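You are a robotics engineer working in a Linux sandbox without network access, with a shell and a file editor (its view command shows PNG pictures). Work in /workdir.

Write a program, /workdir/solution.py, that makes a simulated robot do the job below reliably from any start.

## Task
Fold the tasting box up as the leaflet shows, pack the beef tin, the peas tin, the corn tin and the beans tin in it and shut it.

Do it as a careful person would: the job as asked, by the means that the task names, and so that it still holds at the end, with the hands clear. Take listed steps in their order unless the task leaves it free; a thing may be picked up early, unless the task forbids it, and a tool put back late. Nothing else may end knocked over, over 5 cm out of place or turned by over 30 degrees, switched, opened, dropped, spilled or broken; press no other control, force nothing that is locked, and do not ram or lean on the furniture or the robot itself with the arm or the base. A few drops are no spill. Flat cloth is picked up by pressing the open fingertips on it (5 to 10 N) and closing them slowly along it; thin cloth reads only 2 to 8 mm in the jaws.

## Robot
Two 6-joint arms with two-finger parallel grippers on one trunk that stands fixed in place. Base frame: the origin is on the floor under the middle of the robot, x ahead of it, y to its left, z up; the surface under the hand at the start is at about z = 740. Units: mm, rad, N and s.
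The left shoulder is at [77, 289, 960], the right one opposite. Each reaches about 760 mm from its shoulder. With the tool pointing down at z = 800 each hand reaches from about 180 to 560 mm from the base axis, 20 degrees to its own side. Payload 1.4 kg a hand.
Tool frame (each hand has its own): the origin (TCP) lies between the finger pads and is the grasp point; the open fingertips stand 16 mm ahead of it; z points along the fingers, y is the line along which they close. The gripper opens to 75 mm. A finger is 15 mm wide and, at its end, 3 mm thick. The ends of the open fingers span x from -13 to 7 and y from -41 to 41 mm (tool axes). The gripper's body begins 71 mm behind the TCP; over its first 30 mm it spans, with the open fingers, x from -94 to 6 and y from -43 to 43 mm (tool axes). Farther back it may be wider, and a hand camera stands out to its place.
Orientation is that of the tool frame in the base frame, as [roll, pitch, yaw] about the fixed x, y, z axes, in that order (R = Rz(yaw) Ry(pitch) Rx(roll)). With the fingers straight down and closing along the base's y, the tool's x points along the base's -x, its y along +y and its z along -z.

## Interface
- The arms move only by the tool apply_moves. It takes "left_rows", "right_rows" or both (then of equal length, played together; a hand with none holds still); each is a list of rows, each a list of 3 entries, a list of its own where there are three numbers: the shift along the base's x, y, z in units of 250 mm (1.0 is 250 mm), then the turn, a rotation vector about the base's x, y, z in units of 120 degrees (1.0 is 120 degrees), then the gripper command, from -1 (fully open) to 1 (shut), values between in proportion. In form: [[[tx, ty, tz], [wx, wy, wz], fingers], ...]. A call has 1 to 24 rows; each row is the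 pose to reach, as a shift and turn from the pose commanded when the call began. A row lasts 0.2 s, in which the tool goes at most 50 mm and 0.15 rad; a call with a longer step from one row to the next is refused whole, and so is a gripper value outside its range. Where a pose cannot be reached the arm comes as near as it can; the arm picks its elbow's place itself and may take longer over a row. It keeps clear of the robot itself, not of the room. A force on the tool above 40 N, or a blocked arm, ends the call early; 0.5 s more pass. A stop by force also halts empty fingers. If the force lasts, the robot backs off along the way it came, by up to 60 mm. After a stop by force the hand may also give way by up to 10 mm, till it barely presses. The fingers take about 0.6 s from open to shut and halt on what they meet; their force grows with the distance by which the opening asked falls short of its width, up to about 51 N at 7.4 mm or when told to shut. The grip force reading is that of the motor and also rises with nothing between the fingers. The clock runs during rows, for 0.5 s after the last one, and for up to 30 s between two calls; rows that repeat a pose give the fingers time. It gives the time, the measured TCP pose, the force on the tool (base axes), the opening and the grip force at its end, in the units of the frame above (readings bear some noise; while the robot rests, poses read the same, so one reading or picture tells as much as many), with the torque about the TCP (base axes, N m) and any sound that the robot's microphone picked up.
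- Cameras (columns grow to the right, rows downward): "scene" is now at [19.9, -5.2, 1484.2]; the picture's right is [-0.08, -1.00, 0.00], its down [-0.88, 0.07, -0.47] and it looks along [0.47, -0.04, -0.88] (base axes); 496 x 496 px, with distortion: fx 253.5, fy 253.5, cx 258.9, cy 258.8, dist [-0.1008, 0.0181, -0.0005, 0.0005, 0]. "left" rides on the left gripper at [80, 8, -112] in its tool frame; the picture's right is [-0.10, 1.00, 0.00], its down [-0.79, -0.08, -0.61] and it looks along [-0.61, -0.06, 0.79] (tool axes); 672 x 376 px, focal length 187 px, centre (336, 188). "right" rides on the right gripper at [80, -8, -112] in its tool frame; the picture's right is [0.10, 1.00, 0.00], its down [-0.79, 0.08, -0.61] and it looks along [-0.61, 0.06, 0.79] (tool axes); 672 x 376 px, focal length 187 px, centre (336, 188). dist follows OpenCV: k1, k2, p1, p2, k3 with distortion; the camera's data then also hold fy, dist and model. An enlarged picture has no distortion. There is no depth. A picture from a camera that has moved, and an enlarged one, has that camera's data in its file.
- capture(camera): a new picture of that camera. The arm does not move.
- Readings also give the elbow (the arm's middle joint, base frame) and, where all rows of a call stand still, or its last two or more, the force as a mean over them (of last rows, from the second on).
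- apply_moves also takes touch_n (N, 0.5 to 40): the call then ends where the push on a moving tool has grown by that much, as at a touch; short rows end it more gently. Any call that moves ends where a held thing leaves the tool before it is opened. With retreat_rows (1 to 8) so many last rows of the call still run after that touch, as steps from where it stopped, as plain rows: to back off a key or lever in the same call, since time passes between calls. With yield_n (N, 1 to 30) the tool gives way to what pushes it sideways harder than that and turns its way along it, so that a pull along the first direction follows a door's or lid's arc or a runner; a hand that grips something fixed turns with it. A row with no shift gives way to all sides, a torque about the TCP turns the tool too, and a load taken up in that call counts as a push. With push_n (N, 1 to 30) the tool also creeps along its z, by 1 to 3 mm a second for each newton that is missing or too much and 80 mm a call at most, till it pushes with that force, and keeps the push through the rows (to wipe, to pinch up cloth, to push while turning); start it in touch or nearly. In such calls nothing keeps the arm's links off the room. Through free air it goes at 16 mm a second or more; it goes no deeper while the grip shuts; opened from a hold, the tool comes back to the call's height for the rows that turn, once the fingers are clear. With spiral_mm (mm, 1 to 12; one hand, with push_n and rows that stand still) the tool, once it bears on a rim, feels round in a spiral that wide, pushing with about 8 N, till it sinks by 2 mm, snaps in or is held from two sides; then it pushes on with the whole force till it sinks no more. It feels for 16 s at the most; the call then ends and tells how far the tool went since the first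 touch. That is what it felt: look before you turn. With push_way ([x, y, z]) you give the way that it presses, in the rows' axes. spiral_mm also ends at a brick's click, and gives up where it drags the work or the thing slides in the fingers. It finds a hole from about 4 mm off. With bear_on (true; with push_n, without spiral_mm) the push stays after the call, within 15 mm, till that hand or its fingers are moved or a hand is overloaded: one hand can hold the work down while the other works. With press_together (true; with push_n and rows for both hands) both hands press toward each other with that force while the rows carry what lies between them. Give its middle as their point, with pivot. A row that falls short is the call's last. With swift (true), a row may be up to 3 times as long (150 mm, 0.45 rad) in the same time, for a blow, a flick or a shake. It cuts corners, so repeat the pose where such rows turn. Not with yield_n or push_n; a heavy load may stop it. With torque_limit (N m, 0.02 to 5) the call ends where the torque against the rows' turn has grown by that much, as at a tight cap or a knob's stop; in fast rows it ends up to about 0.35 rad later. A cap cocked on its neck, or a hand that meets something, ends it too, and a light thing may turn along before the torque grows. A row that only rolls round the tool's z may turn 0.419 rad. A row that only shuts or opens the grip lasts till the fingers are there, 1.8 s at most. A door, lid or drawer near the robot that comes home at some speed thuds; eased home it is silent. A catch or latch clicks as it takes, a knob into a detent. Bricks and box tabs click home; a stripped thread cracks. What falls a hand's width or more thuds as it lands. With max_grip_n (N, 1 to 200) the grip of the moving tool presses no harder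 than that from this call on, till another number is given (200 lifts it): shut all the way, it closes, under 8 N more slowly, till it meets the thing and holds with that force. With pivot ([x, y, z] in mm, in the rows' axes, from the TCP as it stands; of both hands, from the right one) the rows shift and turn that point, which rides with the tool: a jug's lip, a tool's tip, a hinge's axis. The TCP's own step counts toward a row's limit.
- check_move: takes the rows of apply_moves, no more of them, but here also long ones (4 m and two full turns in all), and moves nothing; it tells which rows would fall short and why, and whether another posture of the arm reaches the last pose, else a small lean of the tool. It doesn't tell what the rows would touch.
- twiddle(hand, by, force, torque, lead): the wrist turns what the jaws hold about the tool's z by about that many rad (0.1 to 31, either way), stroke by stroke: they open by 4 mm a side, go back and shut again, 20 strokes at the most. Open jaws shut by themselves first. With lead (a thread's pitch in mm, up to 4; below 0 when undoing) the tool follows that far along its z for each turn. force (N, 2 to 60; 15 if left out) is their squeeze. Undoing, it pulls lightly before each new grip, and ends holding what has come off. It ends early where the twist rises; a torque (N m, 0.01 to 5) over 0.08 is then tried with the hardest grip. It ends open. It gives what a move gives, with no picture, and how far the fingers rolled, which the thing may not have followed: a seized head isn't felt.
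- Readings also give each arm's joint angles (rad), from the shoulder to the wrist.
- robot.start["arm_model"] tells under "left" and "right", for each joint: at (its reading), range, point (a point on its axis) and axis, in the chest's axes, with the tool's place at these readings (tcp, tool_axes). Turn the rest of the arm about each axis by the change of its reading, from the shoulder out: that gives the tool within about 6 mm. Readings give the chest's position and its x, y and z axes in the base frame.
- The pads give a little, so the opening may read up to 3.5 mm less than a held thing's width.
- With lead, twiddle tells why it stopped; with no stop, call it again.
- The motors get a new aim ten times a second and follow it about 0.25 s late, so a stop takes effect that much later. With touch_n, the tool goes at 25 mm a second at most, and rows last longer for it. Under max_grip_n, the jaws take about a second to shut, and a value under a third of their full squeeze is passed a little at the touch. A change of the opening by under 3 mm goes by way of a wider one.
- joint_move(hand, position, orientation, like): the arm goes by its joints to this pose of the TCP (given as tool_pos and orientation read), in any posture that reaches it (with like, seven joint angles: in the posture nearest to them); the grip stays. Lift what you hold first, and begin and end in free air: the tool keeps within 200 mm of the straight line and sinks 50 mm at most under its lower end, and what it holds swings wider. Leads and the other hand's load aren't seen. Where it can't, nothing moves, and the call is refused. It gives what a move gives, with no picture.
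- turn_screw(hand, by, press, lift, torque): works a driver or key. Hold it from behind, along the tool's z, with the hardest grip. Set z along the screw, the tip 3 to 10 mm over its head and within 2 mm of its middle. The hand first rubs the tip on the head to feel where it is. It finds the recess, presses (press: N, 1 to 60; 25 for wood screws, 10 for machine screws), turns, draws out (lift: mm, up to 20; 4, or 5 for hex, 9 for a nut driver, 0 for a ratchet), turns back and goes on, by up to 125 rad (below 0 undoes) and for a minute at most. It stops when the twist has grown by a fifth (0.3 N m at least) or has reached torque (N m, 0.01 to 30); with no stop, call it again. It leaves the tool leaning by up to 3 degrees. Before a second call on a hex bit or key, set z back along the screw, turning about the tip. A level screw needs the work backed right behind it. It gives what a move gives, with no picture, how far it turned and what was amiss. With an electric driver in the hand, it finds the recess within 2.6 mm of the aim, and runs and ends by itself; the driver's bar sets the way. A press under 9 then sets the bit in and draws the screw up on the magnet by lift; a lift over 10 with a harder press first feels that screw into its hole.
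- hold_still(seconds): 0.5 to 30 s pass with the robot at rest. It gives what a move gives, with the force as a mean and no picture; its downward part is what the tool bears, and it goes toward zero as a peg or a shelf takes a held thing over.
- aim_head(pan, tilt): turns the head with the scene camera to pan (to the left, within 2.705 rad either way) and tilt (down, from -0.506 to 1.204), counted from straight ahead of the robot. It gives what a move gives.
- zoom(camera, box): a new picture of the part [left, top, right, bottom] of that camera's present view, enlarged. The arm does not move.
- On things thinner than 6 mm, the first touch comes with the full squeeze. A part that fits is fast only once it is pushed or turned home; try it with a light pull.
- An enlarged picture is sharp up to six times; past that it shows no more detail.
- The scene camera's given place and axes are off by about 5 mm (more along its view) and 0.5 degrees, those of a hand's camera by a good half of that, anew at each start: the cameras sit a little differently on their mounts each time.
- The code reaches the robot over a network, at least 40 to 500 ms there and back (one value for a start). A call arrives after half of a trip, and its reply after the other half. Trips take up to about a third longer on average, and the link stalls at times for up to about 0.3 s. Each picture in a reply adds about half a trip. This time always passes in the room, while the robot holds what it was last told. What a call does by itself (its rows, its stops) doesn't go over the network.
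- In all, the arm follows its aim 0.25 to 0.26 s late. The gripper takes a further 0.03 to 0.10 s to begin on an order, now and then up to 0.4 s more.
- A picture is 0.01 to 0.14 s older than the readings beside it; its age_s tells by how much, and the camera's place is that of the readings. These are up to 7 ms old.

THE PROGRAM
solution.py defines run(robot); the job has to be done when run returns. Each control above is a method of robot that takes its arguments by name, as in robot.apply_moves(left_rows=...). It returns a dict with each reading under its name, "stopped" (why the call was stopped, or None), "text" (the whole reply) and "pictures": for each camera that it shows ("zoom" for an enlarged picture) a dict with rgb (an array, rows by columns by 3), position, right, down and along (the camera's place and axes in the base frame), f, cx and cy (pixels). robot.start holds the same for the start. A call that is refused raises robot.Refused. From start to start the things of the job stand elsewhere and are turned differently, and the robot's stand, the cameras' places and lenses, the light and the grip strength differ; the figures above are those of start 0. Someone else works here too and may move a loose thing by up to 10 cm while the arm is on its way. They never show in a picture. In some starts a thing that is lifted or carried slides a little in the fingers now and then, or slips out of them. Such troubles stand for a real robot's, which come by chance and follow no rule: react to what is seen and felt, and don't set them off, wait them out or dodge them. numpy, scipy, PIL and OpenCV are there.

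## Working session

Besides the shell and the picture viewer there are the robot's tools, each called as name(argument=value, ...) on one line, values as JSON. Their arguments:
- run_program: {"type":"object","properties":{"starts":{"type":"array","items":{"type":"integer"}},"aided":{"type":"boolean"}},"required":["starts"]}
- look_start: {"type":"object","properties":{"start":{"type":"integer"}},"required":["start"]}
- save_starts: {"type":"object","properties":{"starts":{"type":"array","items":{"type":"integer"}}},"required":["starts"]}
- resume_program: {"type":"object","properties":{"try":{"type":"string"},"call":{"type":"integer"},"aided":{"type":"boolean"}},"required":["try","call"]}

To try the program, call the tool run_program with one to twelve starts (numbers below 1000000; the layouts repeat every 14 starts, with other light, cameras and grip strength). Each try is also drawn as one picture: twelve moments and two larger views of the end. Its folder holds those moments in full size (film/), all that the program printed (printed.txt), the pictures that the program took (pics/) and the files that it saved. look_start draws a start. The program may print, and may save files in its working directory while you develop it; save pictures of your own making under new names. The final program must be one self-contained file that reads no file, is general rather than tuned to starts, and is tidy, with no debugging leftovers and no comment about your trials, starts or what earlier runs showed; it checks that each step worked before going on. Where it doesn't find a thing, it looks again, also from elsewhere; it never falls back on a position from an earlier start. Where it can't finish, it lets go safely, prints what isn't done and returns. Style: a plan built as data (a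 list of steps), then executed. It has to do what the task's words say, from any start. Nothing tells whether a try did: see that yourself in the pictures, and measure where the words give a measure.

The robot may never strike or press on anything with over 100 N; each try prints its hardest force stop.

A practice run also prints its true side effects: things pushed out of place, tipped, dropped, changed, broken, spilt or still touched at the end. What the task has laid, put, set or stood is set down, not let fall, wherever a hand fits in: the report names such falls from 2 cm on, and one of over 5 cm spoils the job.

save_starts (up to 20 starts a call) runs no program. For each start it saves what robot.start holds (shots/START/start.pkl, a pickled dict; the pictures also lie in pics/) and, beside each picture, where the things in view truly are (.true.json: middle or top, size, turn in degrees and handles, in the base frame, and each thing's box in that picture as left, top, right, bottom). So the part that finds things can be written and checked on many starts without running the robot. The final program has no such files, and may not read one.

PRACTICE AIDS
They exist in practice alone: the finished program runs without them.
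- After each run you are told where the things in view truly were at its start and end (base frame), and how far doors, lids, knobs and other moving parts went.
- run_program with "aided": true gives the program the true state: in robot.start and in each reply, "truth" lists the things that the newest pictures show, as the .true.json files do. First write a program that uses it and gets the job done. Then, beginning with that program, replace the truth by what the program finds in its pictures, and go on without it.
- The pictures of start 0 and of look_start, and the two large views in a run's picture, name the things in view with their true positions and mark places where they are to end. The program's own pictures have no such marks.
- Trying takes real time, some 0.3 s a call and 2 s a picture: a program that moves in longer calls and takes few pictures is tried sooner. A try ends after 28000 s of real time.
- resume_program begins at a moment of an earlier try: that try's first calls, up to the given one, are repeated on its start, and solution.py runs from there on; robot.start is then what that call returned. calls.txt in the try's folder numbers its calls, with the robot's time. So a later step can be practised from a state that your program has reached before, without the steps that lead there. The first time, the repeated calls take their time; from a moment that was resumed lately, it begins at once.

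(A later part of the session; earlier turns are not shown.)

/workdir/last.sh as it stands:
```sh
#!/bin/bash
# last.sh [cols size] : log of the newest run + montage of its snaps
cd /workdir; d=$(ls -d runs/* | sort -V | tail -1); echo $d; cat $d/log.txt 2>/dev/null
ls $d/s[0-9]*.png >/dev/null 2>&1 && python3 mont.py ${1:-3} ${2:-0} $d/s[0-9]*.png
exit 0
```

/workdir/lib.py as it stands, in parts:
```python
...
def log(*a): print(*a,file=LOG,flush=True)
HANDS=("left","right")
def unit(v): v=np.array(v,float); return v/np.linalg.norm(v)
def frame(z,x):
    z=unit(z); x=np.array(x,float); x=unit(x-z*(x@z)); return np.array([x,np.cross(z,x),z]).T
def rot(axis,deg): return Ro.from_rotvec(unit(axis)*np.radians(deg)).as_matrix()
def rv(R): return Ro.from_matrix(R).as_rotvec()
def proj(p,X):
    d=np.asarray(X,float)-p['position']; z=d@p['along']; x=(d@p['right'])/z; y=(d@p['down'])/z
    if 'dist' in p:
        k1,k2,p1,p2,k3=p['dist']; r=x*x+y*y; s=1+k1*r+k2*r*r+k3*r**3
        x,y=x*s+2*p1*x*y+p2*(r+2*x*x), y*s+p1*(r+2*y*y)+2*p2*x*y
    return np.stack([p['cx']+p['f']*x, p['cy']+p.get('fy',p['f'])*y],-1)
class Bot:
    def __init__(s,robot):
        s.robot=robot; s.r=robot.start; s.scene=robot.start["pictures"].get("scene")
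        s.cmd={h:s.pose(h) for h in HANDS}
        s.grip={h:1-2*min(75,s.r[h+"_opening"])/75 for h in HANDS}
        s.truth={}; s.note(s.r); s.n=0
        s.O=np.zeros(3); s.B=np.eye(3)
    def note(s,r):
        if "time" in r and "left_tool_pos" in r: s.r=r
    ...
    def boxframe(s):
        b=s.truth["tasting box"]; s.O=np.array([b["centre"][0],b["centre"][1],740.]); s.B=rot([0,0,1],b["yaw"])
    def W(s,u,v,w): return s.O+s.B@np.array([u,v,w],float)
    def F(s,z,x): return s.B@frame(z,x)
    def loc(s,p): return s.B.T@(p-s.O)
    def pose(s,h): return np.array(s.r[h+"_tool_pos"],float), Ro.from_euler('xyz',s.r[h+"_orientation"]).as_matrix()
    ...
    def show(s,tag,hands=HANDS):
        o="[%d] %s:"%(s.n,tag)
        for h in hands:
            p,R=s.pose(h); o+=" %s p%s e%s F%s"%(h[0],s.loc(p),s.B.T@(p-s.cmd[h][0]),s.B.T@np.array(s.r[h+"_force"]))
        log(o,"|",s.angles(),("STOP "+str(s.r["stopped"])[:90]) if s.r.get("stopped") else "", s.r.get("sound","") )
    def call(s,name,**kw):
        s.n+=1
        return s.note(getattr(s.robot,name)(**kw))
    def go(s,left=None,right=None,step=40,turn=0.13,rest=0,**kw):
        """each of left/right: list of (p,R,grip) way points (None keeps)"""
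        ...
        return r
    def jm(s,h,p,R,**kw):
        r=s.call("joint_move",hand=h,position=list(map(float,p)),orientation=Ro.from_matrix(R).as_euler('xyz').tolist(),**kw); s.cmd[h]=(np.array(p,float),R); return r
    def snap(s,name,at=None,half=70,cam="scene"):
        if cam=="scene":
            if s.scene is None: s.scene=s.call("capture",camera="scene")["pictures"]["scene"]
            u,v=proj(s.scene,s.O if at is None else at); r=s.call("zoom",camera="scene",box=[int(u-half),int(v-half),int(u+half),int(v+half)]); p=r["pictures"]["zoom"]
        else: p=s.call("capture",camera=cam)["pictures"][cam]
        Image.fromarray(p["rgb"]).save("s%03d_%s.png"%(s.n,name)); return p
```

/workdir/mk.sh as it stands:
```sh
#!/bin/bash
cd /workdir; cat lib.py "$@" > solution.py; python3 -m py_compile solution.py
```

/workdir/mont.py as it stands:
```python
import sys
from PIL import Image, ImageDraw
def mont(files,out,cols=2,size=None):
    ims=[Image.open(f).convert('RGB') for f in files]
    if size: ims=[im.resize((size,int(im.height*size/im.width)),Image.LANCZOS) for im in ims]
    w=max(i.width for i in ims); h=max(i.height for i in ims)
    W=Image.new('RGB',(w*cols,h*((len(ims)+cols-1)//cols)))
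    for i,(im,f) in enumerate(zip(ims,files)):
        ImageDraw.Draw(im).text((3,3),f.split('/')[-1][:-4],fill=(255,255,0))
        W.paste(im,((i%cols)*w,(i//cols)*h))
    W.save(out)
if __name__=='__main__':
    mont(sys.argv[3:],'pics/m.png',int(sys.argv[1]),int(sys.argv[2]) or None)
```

```bash
cd /workdir; cat > e1.py <<'EOF'
def run(robot):
    b=Bot(robot); b.boxframe(); W=b.W
    RL=b.F([0.3,0,-1],[0,-1,0]); RR=b.F([-0.1,0,-1],[0,-1,0])
    pad=np.array([0,-37.5,16]); T=lambda u,v,w,R=RR: W(u,v,w)-R@pad
    def tip():
        p,R=b.pose("right"); return b.loc(p+R@pad), np.degrees(b.B.T@rv(R@b.cmd["right"][1].T))
    b.go(left=(W(-60,0,80),RL,1),right=(T(146,0,60),RR,-1))
    b.go(left=(W(-60,0,35),),right=(T(146,0,15),))
    r=b.go(right=(T(146,0,-15),),touch_n=2); b.show("touch")
    b.go(left=(W(-60,0,0),)); b.show("press")
    r=b.go(right=(b.cmd["right"][0]+b.B@[-45,0,0],),step=5,push_n=1,push_way=[0,0,-1]); b.show("push"); log(tip())
    for a in (10,20,30,40,50):
        t=np.radians(a)
        b.go(right=(T(86+(47-32)*np.cos(t)-a*0.3,0,47*np.sin(t)+6),),step=10); b.show("a%d"%a,["right"]); log(tip())
    b.snap("lift",W(100,0,0),42)
    p=b.cmd["right"][0]
    b.go(right=(T(125,0,80),)); b.show("off",["right"])
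    for i in range(3):
        b.call("hold_still",seconds=5); b.show("5s",["right"])
    b.snap("off",W(100,0,0),42)
EOF
./mk.sh e1.py
```

```text
(no output)
```

run_program(starts=[10], aided=true)

```text
start 10: the program ran to its end; ended at 30 s after 16 calls; force stops 1, the hardest at 40 N; side effects: tasting box is still touched; picture: runs/008_start10/film.png
truly, at the start (base frame, mm): tasting box middle [403.0, 40.0, 741.0], turned -86.0 degrees; beef tin middle [214.0, 257.0, 750.0], turned 88.0 degrees; tasting box inside top [405.0, 40.0, 743.0], turned -86.0 degrees; peas tin middle [488.0, 292.0, 750.0], turned 14.0 degrees; corn tin middle [229.0, -272.0, 750.0], turned -59.0 degrees; beans tin middle [345.0, -193.0, 750.0], turned -159.0 degrees; tasting box right front ear middle [311.0, -77.0, 741.0], turned to -0.0 degrees (shut 90.0, open 0.0); tasting box right side middle [410.0, -70.0, 741.0], turned to 0.0 degrees (shut 90.0, open 0.0); tasting box left front ear middle [296.0, 143.0, 741.0], turned to -0.0 degrees (shut 90.0, open 0.0); tasting box right back ear middle [507.0, -63.0, 741.0], turned to 0.0 degrees (shut 90.0, open 0.0); tasting box left side middle [396.0, 150.0, 741.0], turned to 0.0 degrees (shut 90.0, open 0.0); tasting box front wall middle [306.0, 33.0, 741.0], turned to -0.0 degrees (shut 90.0, open 0.0); tasting box wall top middle [279.0, 31.0, 741.0], turned to -0.0 degrees (shut 90.0, open 0.0); tasting box inner wall middle [252.0, 30.0, 741.0], turned to 0.0 degrees (shut 90.0, open 0.0); tasting box back wall middle [501.0, 46.0, 741.0], turned to -0.0 degrees (shut 90.0, open 0.0); tasting box left back ear middle [493.0, 156.0, 741.0], turned to 0.0 degrees (shut 90.0, open 0.0)
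truly, at the end (base frame, mm): tasting box middle [400.0, 49.0, 741.0], turned -87.0 degrees; beef tin middle [214.0, 257.0, 750.0], turned 88.0 degrees; tasting box inside top [402.0, 49.0, 743.0], turned -87.0 degrees; peas tin middle [488.0, 292.0, 750.0], turned 14.0 degrees; corn tin middle [229.0, -272.0, 750.0], turned -59.0 degrees; beans tin middle [345.0, -193.0, 750.0], turned -159.0 degrees; tasting box left side middle [395.0, 159.0, 742.0], turned to 0.1 degrees (shut 90.0, open 0.0); tasting box right side middle [405.0, -61.0, 742.0], turned to 0.9 degrees (shut 90.0, open 0.0); tasting box left front ear middle [296.0, 154.0, 742.0], turned to 0.0 degrees (shut 90.0, open 0.0); tasting box front wall middle [303.0, 44.0, 742.0], turned to 0.0 degrees (shut 90.0, open 0.0); tasting box left back ear middle [493.0, 163.0, 742.0], turned to 0.1 degrees (shut 90.0, open 0.0); tasting box back wall middle [498.0, 53.0, 741.0], turned to 0.0 degrees (shut 90.0, open 0.0); tasting box right back ear middle [502.0, -57.0, 742.0], turned to 0.1 degrees (shut 90.0, open 0.0); tasting box wall top middle [276.0, 43.0, 742.0], turned to 0.0 degrees (shut 90.0, open 0.0); tasting box right front ear middle [306.0, -66.0, 742.0], turned to 0.0 degrees (shut 90.0, open 0.0); tasting box inner wall middle [249.0, 42.0, 742.0], turned to -0.0 degrees (shut 90.0, open 0.0)
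truly, parts that move: tasting box right front ear turns from 90 (shut) to 0 (open) degrees: -0 at the start, -0 to -0 on the way, 0 at the end; tasting box right side turns from 90 (shut) to 0 (open) degrees: 0 at the start, 0 to 4.3 on the way, 0.9 at the end; tasting box left front ear turns from 90 (shut) to 0 (open) degrees: -0 at the start, -0 to -0 on the way, 0 at the end; tasting box right back ear turns from 90 (shut) to 0 (open) degrees: 0 at the start, 0 to 0.1 on the way, 0.1 at the end; tasting box left side turns from 90 (shut) to 0 (open) degrees: 0 at the start, 0 to 0.1 on the way, 0.1 at the end; tasting box front wall turns from 90 (shut) to 0 (open) degrees: -0 at the start, -0 to -0 on the way, 0 at the end; tasting box wall top turns from 90 (shut) to 0 (open) degrees: -0 at the start, -0 to -0 on the way, 0 at the end; tasting box inner wall turns from 90 (shut) to 0 (open) degrees: 0 at the start, 0 to 0 on the way, -0 at the end
```

```bash
cd /workdir; ./last.sh 4 400
```

```text
runs/008_start10
[3] touch: l p[-61.   -0.4  37.5] e[-1.  -0.4  2.5] F[ 0.1 -0.7  0. ] r p[113.    0.2  19.4] e[0. 0. 0.] F[-1.6  4.   3.8] |  box [0. 0. 1.] y-86 t0 STOP stopped in row 1 (right hand): the force on the tool changed by as much as was asked; the  
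[4] press: l p[-58.9  -3.6  21.4] e[0. 0. 0.] F[ 0.8  1.3 -0.6] r p[112.4   0.2  19.5] e[-0.6 -0.1  0.1] F[0.5 1.5 0.3] |  box [ 1.  -0.1  1. ] y-86 t0 STOP stopped in row 1 (left hand): the force on the tool passed its limit at 40 N (the readings 
[5] push: l p[-63.1  -4.5  21.2] e[-4.2 -0.9 -0.2] F[-1.7  1.7  2.3] r p[85.3 -2.7 20. ] e[17.3 -2.9  0.6] F[ 9.1 -2.4  5.6] | RS=4 box [-7.1 -1.5  1. ] y-87 t0  
(array([122.5,  -1.8,   3.2]), array([-0.3, -3.9,  0.9]))
[6] a10: r p[64.  -0.1 28.4] e[ 1.9 -0.1 -5.4] F[ 0.5 -0.4 -1.8] | RS=1 box [-9.2 -2.4  1. ] y-87 t0  
(array([100.1,   0.7,   9.5]), array([ 0. , -0.6,  0.6]))
[7] a20: r p[59.4  1.6 36.2] e[ 1.   1.6 -5.5] F[-1.   0.5 -2.5] | RS=1 box [-9.2 -2.4  1. ] y-87 t0  
(array([95.4,  2.4, 17.1]), array([ 0.3, -0.3,  0.6]))
[8] a30: r p[55.3  1.  43.7] e[ 1.   1.  -5.5] F[ 0.1  0.5 -2.1] | RS=1 box [-9.2 -2.4  1. ] y-87 t0  
(array([91.3,  1.9, 24.6]), array([ 0.3, -0.3,  0.6]))
[9] a40: r p[51.4  0.5 50. ] e[ 1.6  0.5 -5.9] F[ 0.5  0.4 -2.5] | RS=1 box [-9.2 -2.4  1. ] y-87 t0  
(array([87.4,  1.4, 30.9]), array([ 0.2, -0.3,  0.6]))
[10] a50: r p[44.7  1.6 58.5] e[-0.2  1.6 -3.2] F[ 0.1 -0.7 -0.1] | RS=1 box [-9.2 -2.4  1. ] y-87 t0  
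(array([80.7,  2.5, 39.3]), array([ 0.5, -0.1,  0.6]))
[12] off: r p[86.9  1.6 94.6] e[-2.4  1.6 -5.1] F[-2.6  4.3 -1. ] | RS=1 box [-9.2 -2.4  1. ] y-87 t0  
[13] 5s: r p[88.   0.8 95.3] e[-1.3  0.8 -4.4] F[-0.9  1.9 -1.7] | RS=1 box [-9.2 -2.4  1. ] y-87 t0  
[14] 5s: r p[87.9  0.8 95.7] e[-1.4  0.8 -4. ] F[-1.7  2.2 -1.1] | RS=1 box [-9.2 -2.4  1. ] y-87 t0  
[15] 5s: r p[88.   0.8 95.8] e[-1.3  0.8 -3.9] F[-0.9  1.9 -0.1] | RS=1 box [-9.2 -2.4  1. ] y-87 t0  
```

```bash
cd /workdir; cat > e1.py <<'EOF'
def run(robot):
    b=Bot(robot); b.boxframe(); W=b.W
    RL=b.F([0.3,0,-1],[0,-1,0]); RR=b.F([-0.1,0,-1],[0,-1,0])
    pad=np.array([0,-37.5,16]); T=lambda u,v,w,R=RR: W(u,v,w)-R@pad
    def tip():
        p,R=b.pose("right"); return b.loc(p+R@pad), np.degrees(b.B.T@rv(R@b.cmd["right"][1].T))
    b.go(left=(W(-60,0,80),RL,1),right=(T(146,0,60),RR,-1))
    b.go(left=(W(-60,0,25),),right=(T(146,0,15),))
    r=b.go(right=(T(146,0,-15),),touch_n=2); b.show("touch")
    b.go(left=(None,),rest=3,push_n=20,push_way=[0,0,-1],bear_on=True); b.show("press"); b.cmd["left"]=b.pose("left")
    r=b.go(right=(b.cmd["right"][0]+b.B@[-42,0,0],),step=5,push_n=1,push_way=[0,0,-1]); b.show("push"); log(tip())
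    for a in (10,20,30,40,50):
        t=np.radians(a)
        b.go(right=(T(86+(47-30)*np.cos(t)-a*0.3,0,47*np.sin(t)+6),),step=10); b.show("a%d"%a,["right"]); log(tip())
    b.snap("lift",W(100,0,0),42)
    p=b.cmd["right"][0]
    b.go(right=(T(125,0,80),)); b.show("off",["right"])
    for i in range(2):
        b.call("hold_still",seconds=5); b.show("5s",["right"])
    b.go(right=(T(250,0,120),))
    # one hand, left side
    b.boxframe()
    R=b.F([0.04,0,-1],[0,-1,0])
    b.go(left=(W(-60,0,50),)); b.go(left=(W(-104,0,50),R,-1),rest=2); b.go(left=(W(-104,0,25),)); b.show("over",["left"])
    b.go(left=(None,),rest=3,push_n=15,push_way=[0,0,-1],bear_on=True); b.show("press",["left"]); log(b.r["left_torque"])
    b.snap("press",cam="left")
    b.go(left=(None,None,0),rest=5,max_grip_n=10,push_n=15,push_way=[0,0,-1]); b.show("pinch",["left"]); log(b.r["left_opening"],b.r["left_gripper_force"])
    b.snap("pinch",cam="left")
    b.cmd["left"]=b.pose("left")
    for a in (8,16,24,32):
        p,R=b.cmd["left"]; piv=p+R@[0,-b.r["left_opening"]/2,16]; D=rot(b.B@[0,1,0],8)
        b.go(left=(piv+D@(p-piv),D@R),turn=0.05,push_n=15,push_way=[0,0,-1]); b.show("roll%d"%a,["left"]); log(b.r["left_opening"],b.r["left_gripper_force"])
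    b.snap("roll",cam="left")
    b.go(left=(None,None,-1),rest=2); b.go(left=(b.cmd["left"][0]+[0,0,80],)); b.show("off",["left"])
    b.call("hold_still",seconds=5); b.show("5s",["left"])
EOF
./mk.sh e1.py
```

```text
(no output)
```

run_program(starts=[10], aided=true)

```text
start 10: the program ran to its end; ended at 53 s after 30 calls; force stops 0; side effects: none; picture: runs/009_start10/film.png
truly, at the start (base frame, mm): tasting box middle [403.0, 40.0, 741.0], turned -86.0 degrees; beef tin middle [214.0, 257.0, 750.0], turned 88.0 degrees; tasting box inside top [405.0, 40.0, 743.0], turned -86.0 degrees; peas tin middle [488.0, 292.0, 750.0], turned 14.0 degrees; corn tin middle [229.0, -272.0, 750.0], turned -59.0 degrees; beans tin middle [345.0, -193.0, 750.0], turned -159.0 degrees; tasting box right front ear middle [311.0, -77.0, 741.0], turned to -0.0 degrees (shut 90.0, open 0.0); tasting box right side middle [410.0, -70.0, 741.0], turned to 0.0 degrees (shut 90.0, open 0.0); tasting box left front ear middle [296.0, 143.0, 741.0], turned to -0.0 degrees (shut 90.0, open 0.0); tasting box right back ear middle [507.0, -63.0, 741.0], turned to 0.0 degrees (shut 90.0, open 0.0); tasting box left side middle [396.0, 150.0, 741.0], turned to 0.0 degrees (shut 90.0, open 0.0); tasting box front wall middle [306.0, 33.0, 741.0], turned to -0.0 degrees (shut 90.0, open 0.0); tasting box wall top middle [279.0, 31.0, 741.0], turned to -0.0 degrees (shut 90.0, open 0.0); tasting box inner wall middle [252.0, 30.0, 741.0], turned to 0.0 degrees (shut 90.0, open 0.0); tasting box back wall middle [501.0, 46.0, 741.0], turned to -0.0 degrees (shut 90.0, open 0.0); tasting box left back ear middle [493.0, 156.0, 741.0], turned to 0.0 degrees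 (shut 90.0, open 0.0)
truly, at the end (base frame, mm): tasting box middle [402.0, 45.0, 741.0], turned -87.0 degrees; beef tin middle [214.0, 257.0, 750.0], turned 88.0 degrees; tasting box inside top [404.0, 45.0, 743.0], turned -87.0 degrees; peas tin middle [488.0, 292.0, 750.0], turned 14.0 degrees; corn tin middle [229.0, -272.0, 750.0], turned -59.0 degrees; beans tin middle [345.0, -193.0, 750.0], turned -159.0 degrees; tasting box left side middle [396.0, 155.0, 742.0], turned to 0.6 degrees (shut 90.0, open 0.0); tasting box left back ear middle [493.0, 160.0, 742.0], turned to 0.1 degrees (shut 90.0, open 0.0); tasting box left front ear middle [296.0, 149.0, 742.0], turned to -0.0 degrees (shut 90.0, open 0.0); tasting box back wall middle [500.0, 51.0, 742.0], turned to 0.0 degrees (shut 90.0, open 0.0); tasting box front wall middle [305.0, 39.0, 742.0], turned to 0.0 degrees (shut 90.0, open 0.0); tasting box right side middle [409.0, -65.0, 743.0], turned to 3.5 degrees (shut 90.0, open 0.0); tasting box wall top middle [278.0, 37.0, 742.0], turned to -0.0 degrees (shut 90.0, open 0.0); tasting box right back ear middle [506.0, -59.0, 743.0], turned to 0.0 degrees (shut 90.0, open 0.0); tasting box right front ear middle [309.0, -71.0, 743.0], turned to -0.0 degrees (shut 90.0, open 0.0); tasting box inner wall middle [251.0, 36.0, 742.0], turned to -0.0 degrees (shut 90.0, open 0.0)
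truly, parts that move: tasting box right front ear turns from 90 (shut) to 0 (open) degrees: -0 at the start, -0 to -0 on the way, -0 at the end; tasting box right side turns from 90 (shut) to 0 (open) degrees: 0 at the start, 0 to 14.8 on the way, 3.5 at the end; tasting box left front ear turns from 90 (shut) to 0 (open) degrees: -0 at the start, -0 to -0 on the way, -0 at the end; tasting box right back ear turns from 90 (shut) to 0 (open) degrees: 0 at the start, 0 to 0 on the way, 0 at the end; tasting box left side turns from 90 (shut) to 0 (open) degrees: 0 at the start, 0 to 0.6 on the way, 0.6 at the end; tasting box front wall turns from 90 (shut) to 0 (open) degrees: -0 at the start, -0 to 0.1 on the way, 0 at the end; tasting box wall top turns from 90 (shut) to 0 (open) degrees: -0 at the start, -0 to -0 on the way, -0 at the end; tasting box inner wall turns from 90 (shut) to 0 (open) degrees: 0 at the start, 0 to 0 on the way, -0 at the end
```

```bash
cd /workdir; ./last.sh 4 400
```

```text
runs/009_start10
[3] touch: l p[-60.7  -0.4  27.8] e[-0.7 -0.4  2.8] F[ 0.2 -0.7  0. ] r p[112.1  -0.7  19.3] e[0. 0. 0.] F[ 0.4 -1.2  2.2] |  box [0. 0. 1.] y-86 t0 STOP stopped in row 1 (right hand): the force on the tool changed by as much as was asked; the  
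[4] press: l p[-60.5  -3.1  17.7] e[-0.5 -3.1 -7.3] F[-6.6 -0.3 23.6] r p[112.1  -0.4  19.5] e[0.  0.3 0.2] F[ 1.6 -0.9  0.5] |  box [0. 0. 1.] y-86 t0  
[5] push: l p[-60.4  -2.8  18.3] e[0.  0.3 0.6] F[-5.7  1.  18.8] r p[91.3 -0.1 20.2] e[21.2  0.7  0.9] F[11.3 -0.9  6.8] | RS=6 box [0. 0. 1.] y-86 t0  
(array([128.7,   0.8,   4. ]), array([ 0.1, -4.7,  0.9]))
[6] a10: r p[89.1  0.4 28. ] e[25.1  0.4 -5.8] F[10.5 -1.3 -2.7] | RS=15 box [0. 0. 2.] y-86 t0  
(array([126.8,   1.7,  12.4]), array([ 0.3, -5.7,  1.5]))
[7] a20: r p[68.  -1.  35.6] e[ 7.7 -1.  -6.1] F[-1.3  0.5 -2.5] | RS=4 box [0. 0. 1.] y-86 t0  
(array([104.6,  -0.4,  17.7]), array([-0.1, -2.1,  0.7]))
[8] a30: r p[55.9  2.2 43.6] e[-0.1  2.2 -5.6] F[-0.2  0.4 -2. ] | RS=4 box [0. 0. 1.] y-86 t0  
(array([91.8,  2.5, 24.3]), array([ 0.3,  0. , -0. ]))
[9] a40: r p[51.7  1.8 50.2] e[ 0.4  1.8 -5.7] F[ 0.  -1.3 -2.4] | RS=4 box [0. 0. 1.] y-86 t0  
(array([87.5,  2.1, 30.9]), array([0.3, 0.1, 0. ]))
[10] a50: r p[47.1  2.2 56.9] e[ 0.9  2.2 -4.8] F[ 0.7 -0.8 -1.3] | RS=4 box [0. 0. 1.] y-86 t0  
(array([82.9,  2.6, 37.5]), array([0.4, 0.2, 0. ]))
[12] off: r p[85.8  3.3 95.6] e[-3.4  3.3 -4.1] F[-1.9  3.3 -1.2] | RS=4 box [0. 0. 1.] y-86 t0  
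[13] 5s: r p[87.4  1.7 95.5] e[-1.8  1.7 -4.2] F[-1.8  3.4 -1.5] | RS=4 box [0. 0. 1.] y-86 t0  
[14] 5s: r p[87.4  1.6 95.8] e[-1.9  1.6 -3.9] F[-1.3  3.3 -0.7] | RS=4 box [ 1.  -0.1  1. ] y-86 t0  
[18] over: l p[-105.3    0.1   18.9] e[-1.3  0.1 -6.1] F[-0.3 -0.1  7.7] | RS=4 box [0. 0. 1.] y-86 t0  
[19] press: l p[-105.1   -0.3   17.4] e[-1.1 -0.3 -7.6] F[-3.4 -0.2 16.7] | RS=4 box [0. 0. 1.] y-86 t0  
[-0.48, 0.03, 0.06]
[21] pinch: l p[-101.8   -0.1   17.1] e[ 2.2 -0.1 -7.9] F[-1.4  1.6 14.2] | RS=4 box [-1.   0.1  1. ] y-86 t0  
59.5 8.4
[23] roll8: l p[-93.5   0.9  18.9] e[ 6.   1.  -2.3] F[ 2.2  1.  13.7] | RS=4 box [-3.   0.2  1. ] y-86 t0  
37.0 0.4
[24] roll16: l p[-90.6   0.2  20.2] e[ 6.2  0.3 -3.2] F[ 2.5 -0.8 16.2] | RS=4 box [-3.   0.2  1. ] y-86 t0  
36.7 0.1
[25] roll24: l p[-88.7  -0.7  21.9] e[ 5.3 -0.6 -3.3] F[ 3.1 -0.6 15.3] | RS=4 box [-3.   0.2  1. ] y-86 t0  
36.7 0.1
[26] roll32: l p[-87.5  -1.1  23.4] e[ 3.3 -1.  -3.2] F[ 5.2 -1.  14.7] | RS=4 box [-5.   0.3  1. ] y-86 t0  
36.6 0.1
[29] off: l p[-93.5   7.2  90.4] e[ -2.7   7.3 -16.2] F[-0.1  1.1 -2. ] | RS=4 box [-6.1 -0.6  1. ] y-87 t0  
[30] 5s: l p[-95.2   4.6  93.4] e[ -4.4   4.7 -13.2] F[ 2.3  2.9 -1.1] | RS=4 box [-6.1 -0.6  1. ] y-87 t0  
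```

```bash
cd /workdir; cat > e1.py <<'EOF'
def run(robot):
    b=Bot(robot); b.boxframe(); W=b.W
    RL=b.F([0.3,0,-1],[0,-1,0]); RR=b.F([-0.1,0,-1],[0,-1,0])
    pad=np.array([0,-37.5,16]); T=lambda u,v,w,R=RR: W(u,v,w)-R@pad
    def tip():
        p,R=b.pose("right"); return b.loc(p+R@pad), np.degrees(b.B.T@rv(R@b.cmd["right"][1].T))
    b.go(left=(W(-60,0,80),RL,1),right=(T(146,0,60),RR,-1))
    b.go(left=(W(-60,0,25),),right=(T(146,0,15),))
    r=b.go(right=(T(146,0,-15),),touch_n=2)
    b.go(left=(None,),rest=3,push_n=20,push_way=[0,0,-1],bear_on=True); b.cmd["left"]=b.pose("left")
    r=b.go(right=(b.cmd["right"][0]+b.B@[-42,0,0],),step=5,push_n=1,push_way=[0,0,-1]); b.show("push",["right"]); log(tip())
    b.go(right=(T(97,0,14),),step=10); b.show("a",["right"]); log(tip())
    b.go(right=(T(150,0,20),)); b.show("off",["right"])
    R=b.F([-0.75,0,-0.66],[0,-1,0])
    b.go(right=[(T(146,0,30,R),R),(T(146,0,12,R),R)])
    b.go(right=(T(146,0,-15,R),),touch_n=2); b.show("touch",["right"]); log(tip())
    r=b.go(right=(b.cmd["right"][0]+b.B@[-30,0,0],),step=5,push_n=1,push_way=[0,0,-1]); b.show("push",["right"]); log(tip())
    b.snap("wedge",W(100,0,0),42)
    for u,w in ((112,10),(105,18),(100,22)):
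        b.go(right=(T(u,0,w,R),),step=10); b.show("lift",["right"]); log(tip())
    b.snap("lift",W(100,0,0),42)
    b.go(right=(T(125,0,12,R),)); b.show("off",["right"])
    b.go(right=(None,None,1),rest=3); pad[1]=0
    b.go(right=(T(150,0,15,R),)); b.show("off",["right"])
    for u,w in ((95,25),(85,28),(75,30),(65,28),(55,24),(48,18)):
        b.go(right=[(T(110,0,22,R),),(T(u,0,w,R),)],step=10); b.show("fold",["right"])
        b.go(right=(T(125,0,22,R),)); b.show("   off",[])
    for i in range(3):
        b.call("hold_still",seconds=10); b.show("10s",[])
    b.snap("end",W(100,0,0),42)
EOF
./mk.sh e1.py
```

```text
(no output)
```

run_program(starts=[10], aided=true)

```text
start 10: the program ran to its end; ended at 71 s after 34 calls; force stops 0; side effects: tasting box is still touched; picture: runs/010_start10/film.png
truly, at the start (base frame, mm): tasting box middle [403.0, 40.0, 741.0], turned -86.0 degrees; beef tin middle [214.0, 257.0, 750.0], turned 88.0 degrees; tasting box inside top [405.0, 40.0, 743.0], turned -86.0 degrees; peas tin middle [488.0, 292.0, 750.0], turned 14.0 degrees; corn tin middle [229.0, -272.0, 750.0], turned -59.0 degrees; beans tin middle [345.0, -193.0, 750.0], turned -159.0 degrees; tasting box right front ear middle [311.0, -77.0, 741.0], turned to -0.0 degrees (shut 90.0, open 0.0); tasting box right side middle [410.0, -70.0, 741.0], turned to 0.0 degrees (shut 90.0, open 0.0); tasting box left front ear middle [296.0, 143.0, 741.0], turned to -0.0 degrees (shut 90.0, open 0.0); tasting box right back ear middle [507.0, -63.0, 741.0], turned to 0.0 degrees (shut 90.0, open 0.0); tasting box left side middle [396.0, 150.0, 741.0], turned to 0.0 degrees (shut 90.0, open 0.0); tasting box front wall middle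 [306.0, 33.0, 741.0], turned to -0.0 degrees (shut 90.0, open 0.0); tasting box wall top middle [279.0, 31.0, 741.0], turned to -0.0 degrees (shut 90.0, open 0.0); tasting box inner wall middle [252.0, 30.0, 741.0], turned to 0.0 degrees (shut 90.0, open 0.0); tasting box back wall middle [501.0, 46.0, 741.0], turned to -0.0 degrees (shut 90.0, open 0.0); tasting box left back ear middle [493.0, 156.0, 741.0], turned to 0.0 degrees (shut 90.0, open 0.0)
truly, at the end (base frame, mm): tasting box middle [403.0, 39.0, 741.0], turned -86.0 degrees; beef tin middle [214.0, 257.0, 750.0], turned 88.0 degrees; tasting box inside top [405.0, 39.0, 743.0], turned -86.0 degrees; peas tin middle [488.0, 292.0, 750.0], turned 14.0 degrees; corn tin middle [229.0, -272.0, 750.0], turned -59.0 degrees; beans tin middle [345.0, -193.0, 750.0], turned -159.0 degrees; tasting box right side middle [411.0, -71.0, 742.0], turned to 0.0 degrees (shut 90.0, open 0.0); tasting box left side middle [395.0, 149.0, 742.0], turned to 0.1 degrees (shut 90.0, open 0.0); tasting box right back ear middle [508.0, -64.0, 742.0], turned to 0.2 degrees (shut 90.0, open 0.0); tasting box right front ear middle [311.0, -78.0, 742.0], turned to 0.1 degrees (shut 90.0, open 0.0); tasting box left back ear middle [492.0, 155.0, 742.0], turned to 0.1 degrees (shut 90.0, open 0.0); tasting box left front ear middle [296.0, 141.0, 742.0], turned to 0.0 degrees (shut 90.0, open 0.0); tasting box front wall middle [305.0, 32.0, 742.0], turned to 0.0 degrees (shut 90.0, open 0.0); tasting box back wall middle [501.0, 46.0, 741.0], turned to 0.1 degrees (shut 90.0, open 0.0); tasting box wall top middle [279.0, 30.0, 742.0], turned to -0.0 degrees (shut 90.0, open 0.0); tasting box inner wall middle [252.0,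 28.0, 742.0], turned to -0.0 degrees (shut 90.0, open 0.0)
truly, parts that move: tasting box right front ear turns from 90 (shut) to 0 (open) degrees: -0 at the start, -0 to 0.1 on the way, 0.1 at the end; tasting box right side turns from 90 (shut) to 0 (open) degrees: 0 at the start, -0.1 to 0 on the way, 0 at the end; tasting box left front ear turns from 90 (shut) to 0 (open) degrees: -0 at the start, -0 to -0 on the way, 0 at the end; tasting box right back ear turns from 90 (shut) to 0 (open) degrees: 0 at the start, 0 to 0.2 on the way, 0.2 at the end; tasting box left side turns from 90 (shut) to 0 (open) degrees: 0 at the start, 0 to 0.1 on the way, 0.1 at the end; tasting box front wall turns from 90 (shut) to 0 (open) degrees: -0 at the start, -0 to -0 on the way, 0 at the end; tasting box wall top turns from 90 (shut) to 0 (open) degrees: -0 at the start, -0 to -0 on the way, -0 at the end; tasting box inner wall turns from 90 (shut) to 0 (open) degrees: 0 at the start, 0 to 0 on the way, -0 at the end
```

```bash
cd /workdir; ./last.sh 3 400
```

```text
runs/010_start10
[5] push: r p[68.9  2.1 33.9] e[-0.7  2.2 -0.9] F[ 2.8 -4.1  1. ] |  box [0. 0. 1.] y-86 t0  
(array([104.7,   2.6,  14.3]), array([0.2, 0.5, 0. ]))
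[6] a: r p[59.8  2.4 32.9] e[-1.5  2.4 -0.8] F[ 3.  -5.1  0.9] |  box [0. 0. 1.] y-86 t0  
(array([95.5,  3. , 13.3]), array([0.2, 0.6, 0.1]))
[7] off: r p[113.5  -0.7  35.6] e[-0.8 -0.7 -4.1] F[-1.7  3.4 -0.7] |  box [0. 0. 1.] y-86 t0  
[9] touch: r p[131.9   0.1  44.7] e[0. 0. 0.] F[-0.1 -2.2  0.9] |  box [0. 0. 1.] y-86 t0 STOP stopped in row 1 (right hand): the force on the tool changed by as much as was asked; the  
(array([144.1,  -0.8,   5.8]), array([0., 0., 0.]))
[10] push: r p[114.4  -1.8  43.2] e[12.4 -1.9 -1.5] F[16.5  1.2 14.1] |  box [0. 0. 1.] y-86 t0  
(array([128.2,  -3. ,   4.9]), array([-0.4, -2.5, -0.1]))
[12] lift: r p[113.5  -1.9  43. ] e[14.3 -1.9 -5.7] F[16.3  1.3 12.1] |  box [0. 0. 1.] y-86 t0  
(array([128.1,  -3. ,   4.9]), array([-0.2, -3.5, -0.1]))
[13] lift: r p[111.3  -2.2  43.4] e[ 19.1  -2.2 -13.3] F[16.5  2.5  6.9] |  box [0. 0. 1.] y-86 t0  
(array([127.4,  -2.9,   6. ]), array([ 0.3, -5.9, -0. ]))
[14] lift: r p[109.7  -2.2  43.1] e[ 22.5  -2.2 -17.6] F[17.   1.1  5.4] |  box [0. 0. 1.] y-86 t0  
(array([126.7,  -2.7,   6.1]), array([ 0.6, -7.3, -0.1]))
[16] off: r p[115.8  -0.3  45.9] e[ 3.5 -0.3 -4.8] F[ 1.2 -0.3  0.2] |  box [0. 0. 1.] y-86 t0  
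[18] off: r p[162.    1.5  24.1] e[-0.   1.5 -1.5] F[-0.3 -3.1  1.9] |  box [0. 0. 1.] y-86 t0  
[19] fold: r p[108.3  -3.4  32.6] e[ 1.3 -3.4 -3. ] F[ 0.5  0.5 -1.9] |  box [0. 0. 1.] y-86 t0  
[20]    off: |  box [0. 0. 1.] y-86 t0  
[21] fold: r p[96.5 -4.  35.7] e[-0.6 -4.  -2.9] F[ 0.3  1.2 -2.1] |  box [0. 0. 1.] y-86 t0  
[22]    off: |  box [0. 0. 1.] y-86 t0  
[23] fold: r p[87.5 -4.3 37.7] e[ 0.5 -4.3 -2.9] F[-0.4  1.6 -2.4] |  box [0. 0. 1.] y-86 t0  
[24]    off: |  box [0. 0. 1.] y-86 t0  
[25] fold: r p[77.3 -3.5 37.5] e[ 0.3 -3.5 -1.1] F[ 0.   0.1 -1.4] |  box [ 1.  -0.1  1. ] y-86 t0  
[26]    off: |  box [ 1.  -0.1  1. ] y-86 t0  
[27] fold: r p[65.9 -2.1 35.7] e[-1.1 -2.1  1.1] F[ 0.8 -3.5  2.7] |  box [ 1.  -0.1  1. ] y-86 t0  
[28]    off: |  box [ 1.  -0.1  1. ] y-86 t0  
[29] fold: r p[60.5 -3.2 30.7] e[ 0.5 -3.2  2.1] F[ 0.9 -1.7  1.6] |  box [ 1.  -0.1  1. ] y-86 t0  
[30]    off: |  box [ 1.  -0.1  1. ] y-86 t0  
[31] 10s: |  box [ 1.  -0.1  1. ] y-86 t0  
[32] 10s: |  box [ 1.  -0.1  1. ] y-86 t0  
[33] 10s: |  box [ 1.  -0.1  1. ] y-86 t0  
```

```bash
cd /workdir; cat > kin.py <<'EOF'
JOINTS=[0,1,3,4,5,6]
def spin(a,t):
    K=np.array([[0,-a[2],a[1]],[a[2],0,-a[0]],[-a[1],a[0],0]]); return np.eye(3)+np.sin(t)*K+(1-np.cos(t))*K@K
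class Arm:
    def __init__(s,m,chest=(0,0,960.)):
        s.at=np.array(m["at"])[JOINTS]; s.range=np.array(m["range"])[JOINTS]
        s.pt=np.array(m["point"])[JOINTS]+chest; s.ax=np.array([unit(a) for a in np.array(m["axis"])[JOINTS]])
        s.tcp=np.array(m["tcp"])+chest; s.R=Ro.from_matrix(np.array(m["tool_axes"]).T).as_matrix()
    def chain(s,q):
        R=np.eye(3); t=np.zeros(3); P=[]; A=[]
        for i in range(6):
            P.append(R@s.pt[i]+t); A.append(R@s.ax[i]); D=spin(A[-1],q[i]-s.at[i]); t=P[-1]+D@(t-P[-1]); R=D@R
        return R@s.tcp+t,R@s.R,np.array(P),np.array(A)
    def fk(s,q): return s.chain(q)[:2]
    def jac(s,q,at=None):
        p,R,P,A=s.chain(q); return np.vstack([np.cross(A,(p if at is None else at)-P).T,A.T])
    def ik(s,p,R,q=None,n=40,margin=0.0):
        q=np.array([0.4,0.8,1.4,0.9,1.57,0.4] if q is None else q,float); w=np.array([1,1,1,200,200,200.])
        for _ in range(n):
            p0,R0,P,A=s.chain(q); e=np.r_[p-p0,rv(R@R0.T)]*w
            if np.linalg.norm(e)<0.02: break
            J=np.vstack([np.cross(A,p0-P).T,A.T])*w[:,None]
            d=np.linalg.solve(J.T@J+30*np.eye(6),J.T@e); d*=min(1,0.4/np.abs(d).max())
            q=np.clip(q+d,s.range[:,0]+margin,s.range[:,1]-margin)
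        return q,np.linalg.norm(e)
EOF
python3 - <<'EOF'
s=open('/workdir/lib.py').read()
s=s.replace("class Bot:",open('/workdir/kin.py').read()+"class Bot:")
s=s.replace("s.O=np.zeros(3); s.B=np.eye(3)","s.O=np.zeros(3); s.B=np.eye(3); s.rec=[]; s.arm={h:Arm(robot.start['arm_model'][h]) for h in HANDS}")
s=s.replace("    def jm(s,","""    def keep(s,tag,pic=None):
        s.rec.append(dict(tag=tag,r={k:v for k,v in s.r.items() if k not in('pictures','text')},cmd=dict(s.cmd),pic=pic,truth=dict(s.truth)))
    def dump(s): pickle.dump(dict(rec=s.rec,model=s.robot.start['arm_model']),open('rec.pkl','wb'))
    def jm(s,""")
open('/workdir/lib.py','w').write(s)
EOF
cat > e2.py <<'EOF'
def run(robot):
    b=Bot(robot); b.boxframe(); W=b.W; rng=np.random.default_rng(1)
    b.go(left=(np.array([300,400,950.]),None,1),right=(np.array([300,-400,950.]),None,1))
    for h,sg in (("right",1),("left",-1)):
        for k,(u,v,z,x) in enumerate([(30,0,[0,0,-1],[0,-1,0]),(60,-40,[-.7,0,-.7],[0,-1,0]),(20,20,[0,0,-1],[1,0,0]),(0,-60,[0,.6,-.8],[0,-1,0]),(30,0,[-.5,0,-.85],[1,0,0]),(30,0,[-.4,.3,-.85],[-1,-1,0])]):
            m=np.array([sg,1,1]); R=b.F(z*m,x*m); T=lambda du,dv,w:W(sg*u+du,v+dv,w)-R@[0,0,16]
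            b.go(**{h:[(b.cmd[h][0]*[1,1,0]+[0,0,860],),(T(0,0,100),R)]}); b.keep(h+" air",b.call("capture",camera=h)["pictures"][h]); b.show("air",[h])
            b.go(**{h:(T(0,0,20),)}); b.keep(h+" low",b.call("capture",camera=h)["pictures"][h])
            for d in [(0,0,6),(0,0,2),(0,0,-2),(0,0,-5),(4,0,-5),(-4,0,-5),(0,4,-5),(0,-4,-5),(0,0,-3)]:
                b.go(**{h:(T(*d),)},step=6,rest=2); b.keep(h+" press")
            b.keep(h+" touch",b.call("capture",camera=h)["pictures"][h]); b.show("touch",[h])
            u0,v0=proj(b.scene,W(0,0,0)); b.keep(h+" scene",b.call("zoom",camera="scene",box=[int(u0-70),int(v0-70),int(u0+70),int(v0+70)])["pictures"]["zoom"])
            b.go(**{h:(T(0,0,50),)}); b.keep(h+" up")
        b.go(**{h:[(b.cmd[h][0]*[1,1,0]+[0,0,900],),(np.array([300,-sg*400,950.]),frame([0,0,-1],[-1,0,0]))]})
    b.dump()
EOF
./mk.sh e2.py
```

```text
(no output)
```

run_program(starts=[10], aided=true)

```text
start 10: the program ran to its end; ended at 218 s after 195 calls; force stops 0; side effects: none; picture: runs/011_start10/film.png
truly, at the start (base frame, mm): tasting box middle [403.0, 40.0, 741.0], turned -86.0 degrees; beef tin middle [214.0, 257.0, 750.0], turned 88.0 degrees; tasting box inside top [405.0, 40.0, 743.0], turned -86.0 degrees; peas tin middle [488.0, 292.0, 750.0], turned 14.0 degrees; corn tin middle [229.0, -272.0, 750.0], turned -59.0 degrees; beans tin middle [345.0, -193.0, 750.0], turned -159.0 degrees; tasting box right front ear middle [311.0, -77.0, 741.0], turned to -0.0 degrees (shut 90.0, open 0.0); tasting box right side middle [410.0, -70.0, 741.0], turned to 0.0 degrees (shut 90.0, open 0.0); tasting box left front ear middle [296.0, 143.0, 741.0], turned to -0.0 degrees (shut 90.0,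 open 0.0); tasting box right back ear middle [507.0, -63.0, 741.0], turned to 0.0 degrees (shut 90.0, open 0.0); tasting box left side middle [396.0, 150.0, 741.0], turned to 0.0 degrees (shut 90.0, open 0.0); tasting box front wall middle [306.0, 33.0, 741.0], turned to -0.0 degrees (shut 90.0, open 0.0); tasting box wall top middle [279.0, 31.0, 741.0], turned to -0.0 degrees (shut 90.0, open 0.0); tasting box inner wall middle [252.0, 30.0, 741.0], turned to 0.0 degrees (shut 90.0, open 0.0); tasting box back wall middle [501.0, 46.0, 741.0], turned to -0.0 degrees (shut 90.0, open 0.0); tasting box left back ear middle [493.0, 156.0, 741.0], turned to 0.0 degrees (shut 90.0, open 0.0)
truly, at the end (base frame, mm): tasting box middle [437.0, 41.0, 742.0], turned -88.0 degrees; beef tin middle [214.0, 257.0, 750.0], turned 88.0 degrees; tasting box inside top [439.0, 42.0, 743.0], turned -88.0 degrees; peas tin middle [488.0, 292.0, 750.0], turned 14.0 degrees; corn tin middle [229.0, -272.0, 750.0], turned -59.0 degrees; beans tin middle [345.0, -193.0, 750.0], turned -159.0 degrees; tasting box left front ear middle [333.0, 147.0, 742.0], turned to 0.2 degrees (shut 90.0, open 0.0); catch beaker middle [566.0, -490.0, 779.0], turned -90.0 degrees; tasting box left side middle [433.0, 152.0, 742.0], turned to 0.2 degrees (shut 90.0, open 0.0); cup bracket middle [509.0, -605.0, 744.0], turned -90.0 degrees; tasting box right front ear middle [342.0, -72.0, 742.0], turned to 0.2 degrees (shut 90.0, open 0.0); tasting box left back ear middle [530.0, 155.0, 742.0], turned to 0.1 degrees (shut 90.0, open 0.0); stand leg middle [681.0, -470.0, 813.0], turned 90.0 degrees; tasting box wall top middle [313.0, 37.0, 742.0], turned to 0.1 degrees (shut 90.0, open 0.0);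 tasting box front wall middle [340.0, 38.0, 742.0], turned to 0.1 degrees (shut 90.0, open 0.0); tasting box inner wall middle [286.0, 36.0, 742.0], turned to 0.0 degrees (shut 90.0, open 0.0)
truly, parts that move: tasting box right front ear turns from 90 (shut) to 0 (open) degrees: -0 at the start, -0 to 0.2 on the way, 0.2 at the end; tasting box right side turns from 90 (shut) to 0 (open) degrees: 0 at the start, 0 to 0.2 on the way, 0.2 at the end; tasting box left front ear turns from 90 (shut) to 0 (open) degrees: -0 at the start, -0 to 0.2 on the way, 0.2 at the end; tasting box right back ear turns from 90 (shut) to 0 (open) degrees: 0 at the start, 0 to 0.2 on the way, 0.2 at the end; tasting box left side turns from 90 (shut) to 0 (open) degrees: 0 at the start, 0 to 0.2 on the way, 0.2 at the end; tasting box front wall turns from 90 (shut) to 0 (open) degrees: -0 at the start, -0 to 0.2 on the way, 0.1 at the end; tasting box wall top turns from 90 (shut) to 0 (open) degrees: -0 at the start, -0 to 0.1 on the way, 0.1 at the end; tasting box inner wall turns from 90 (shut) to 0 (open) degrees: 0 at the start, 0 to 0 on the way, 0 at the end
```

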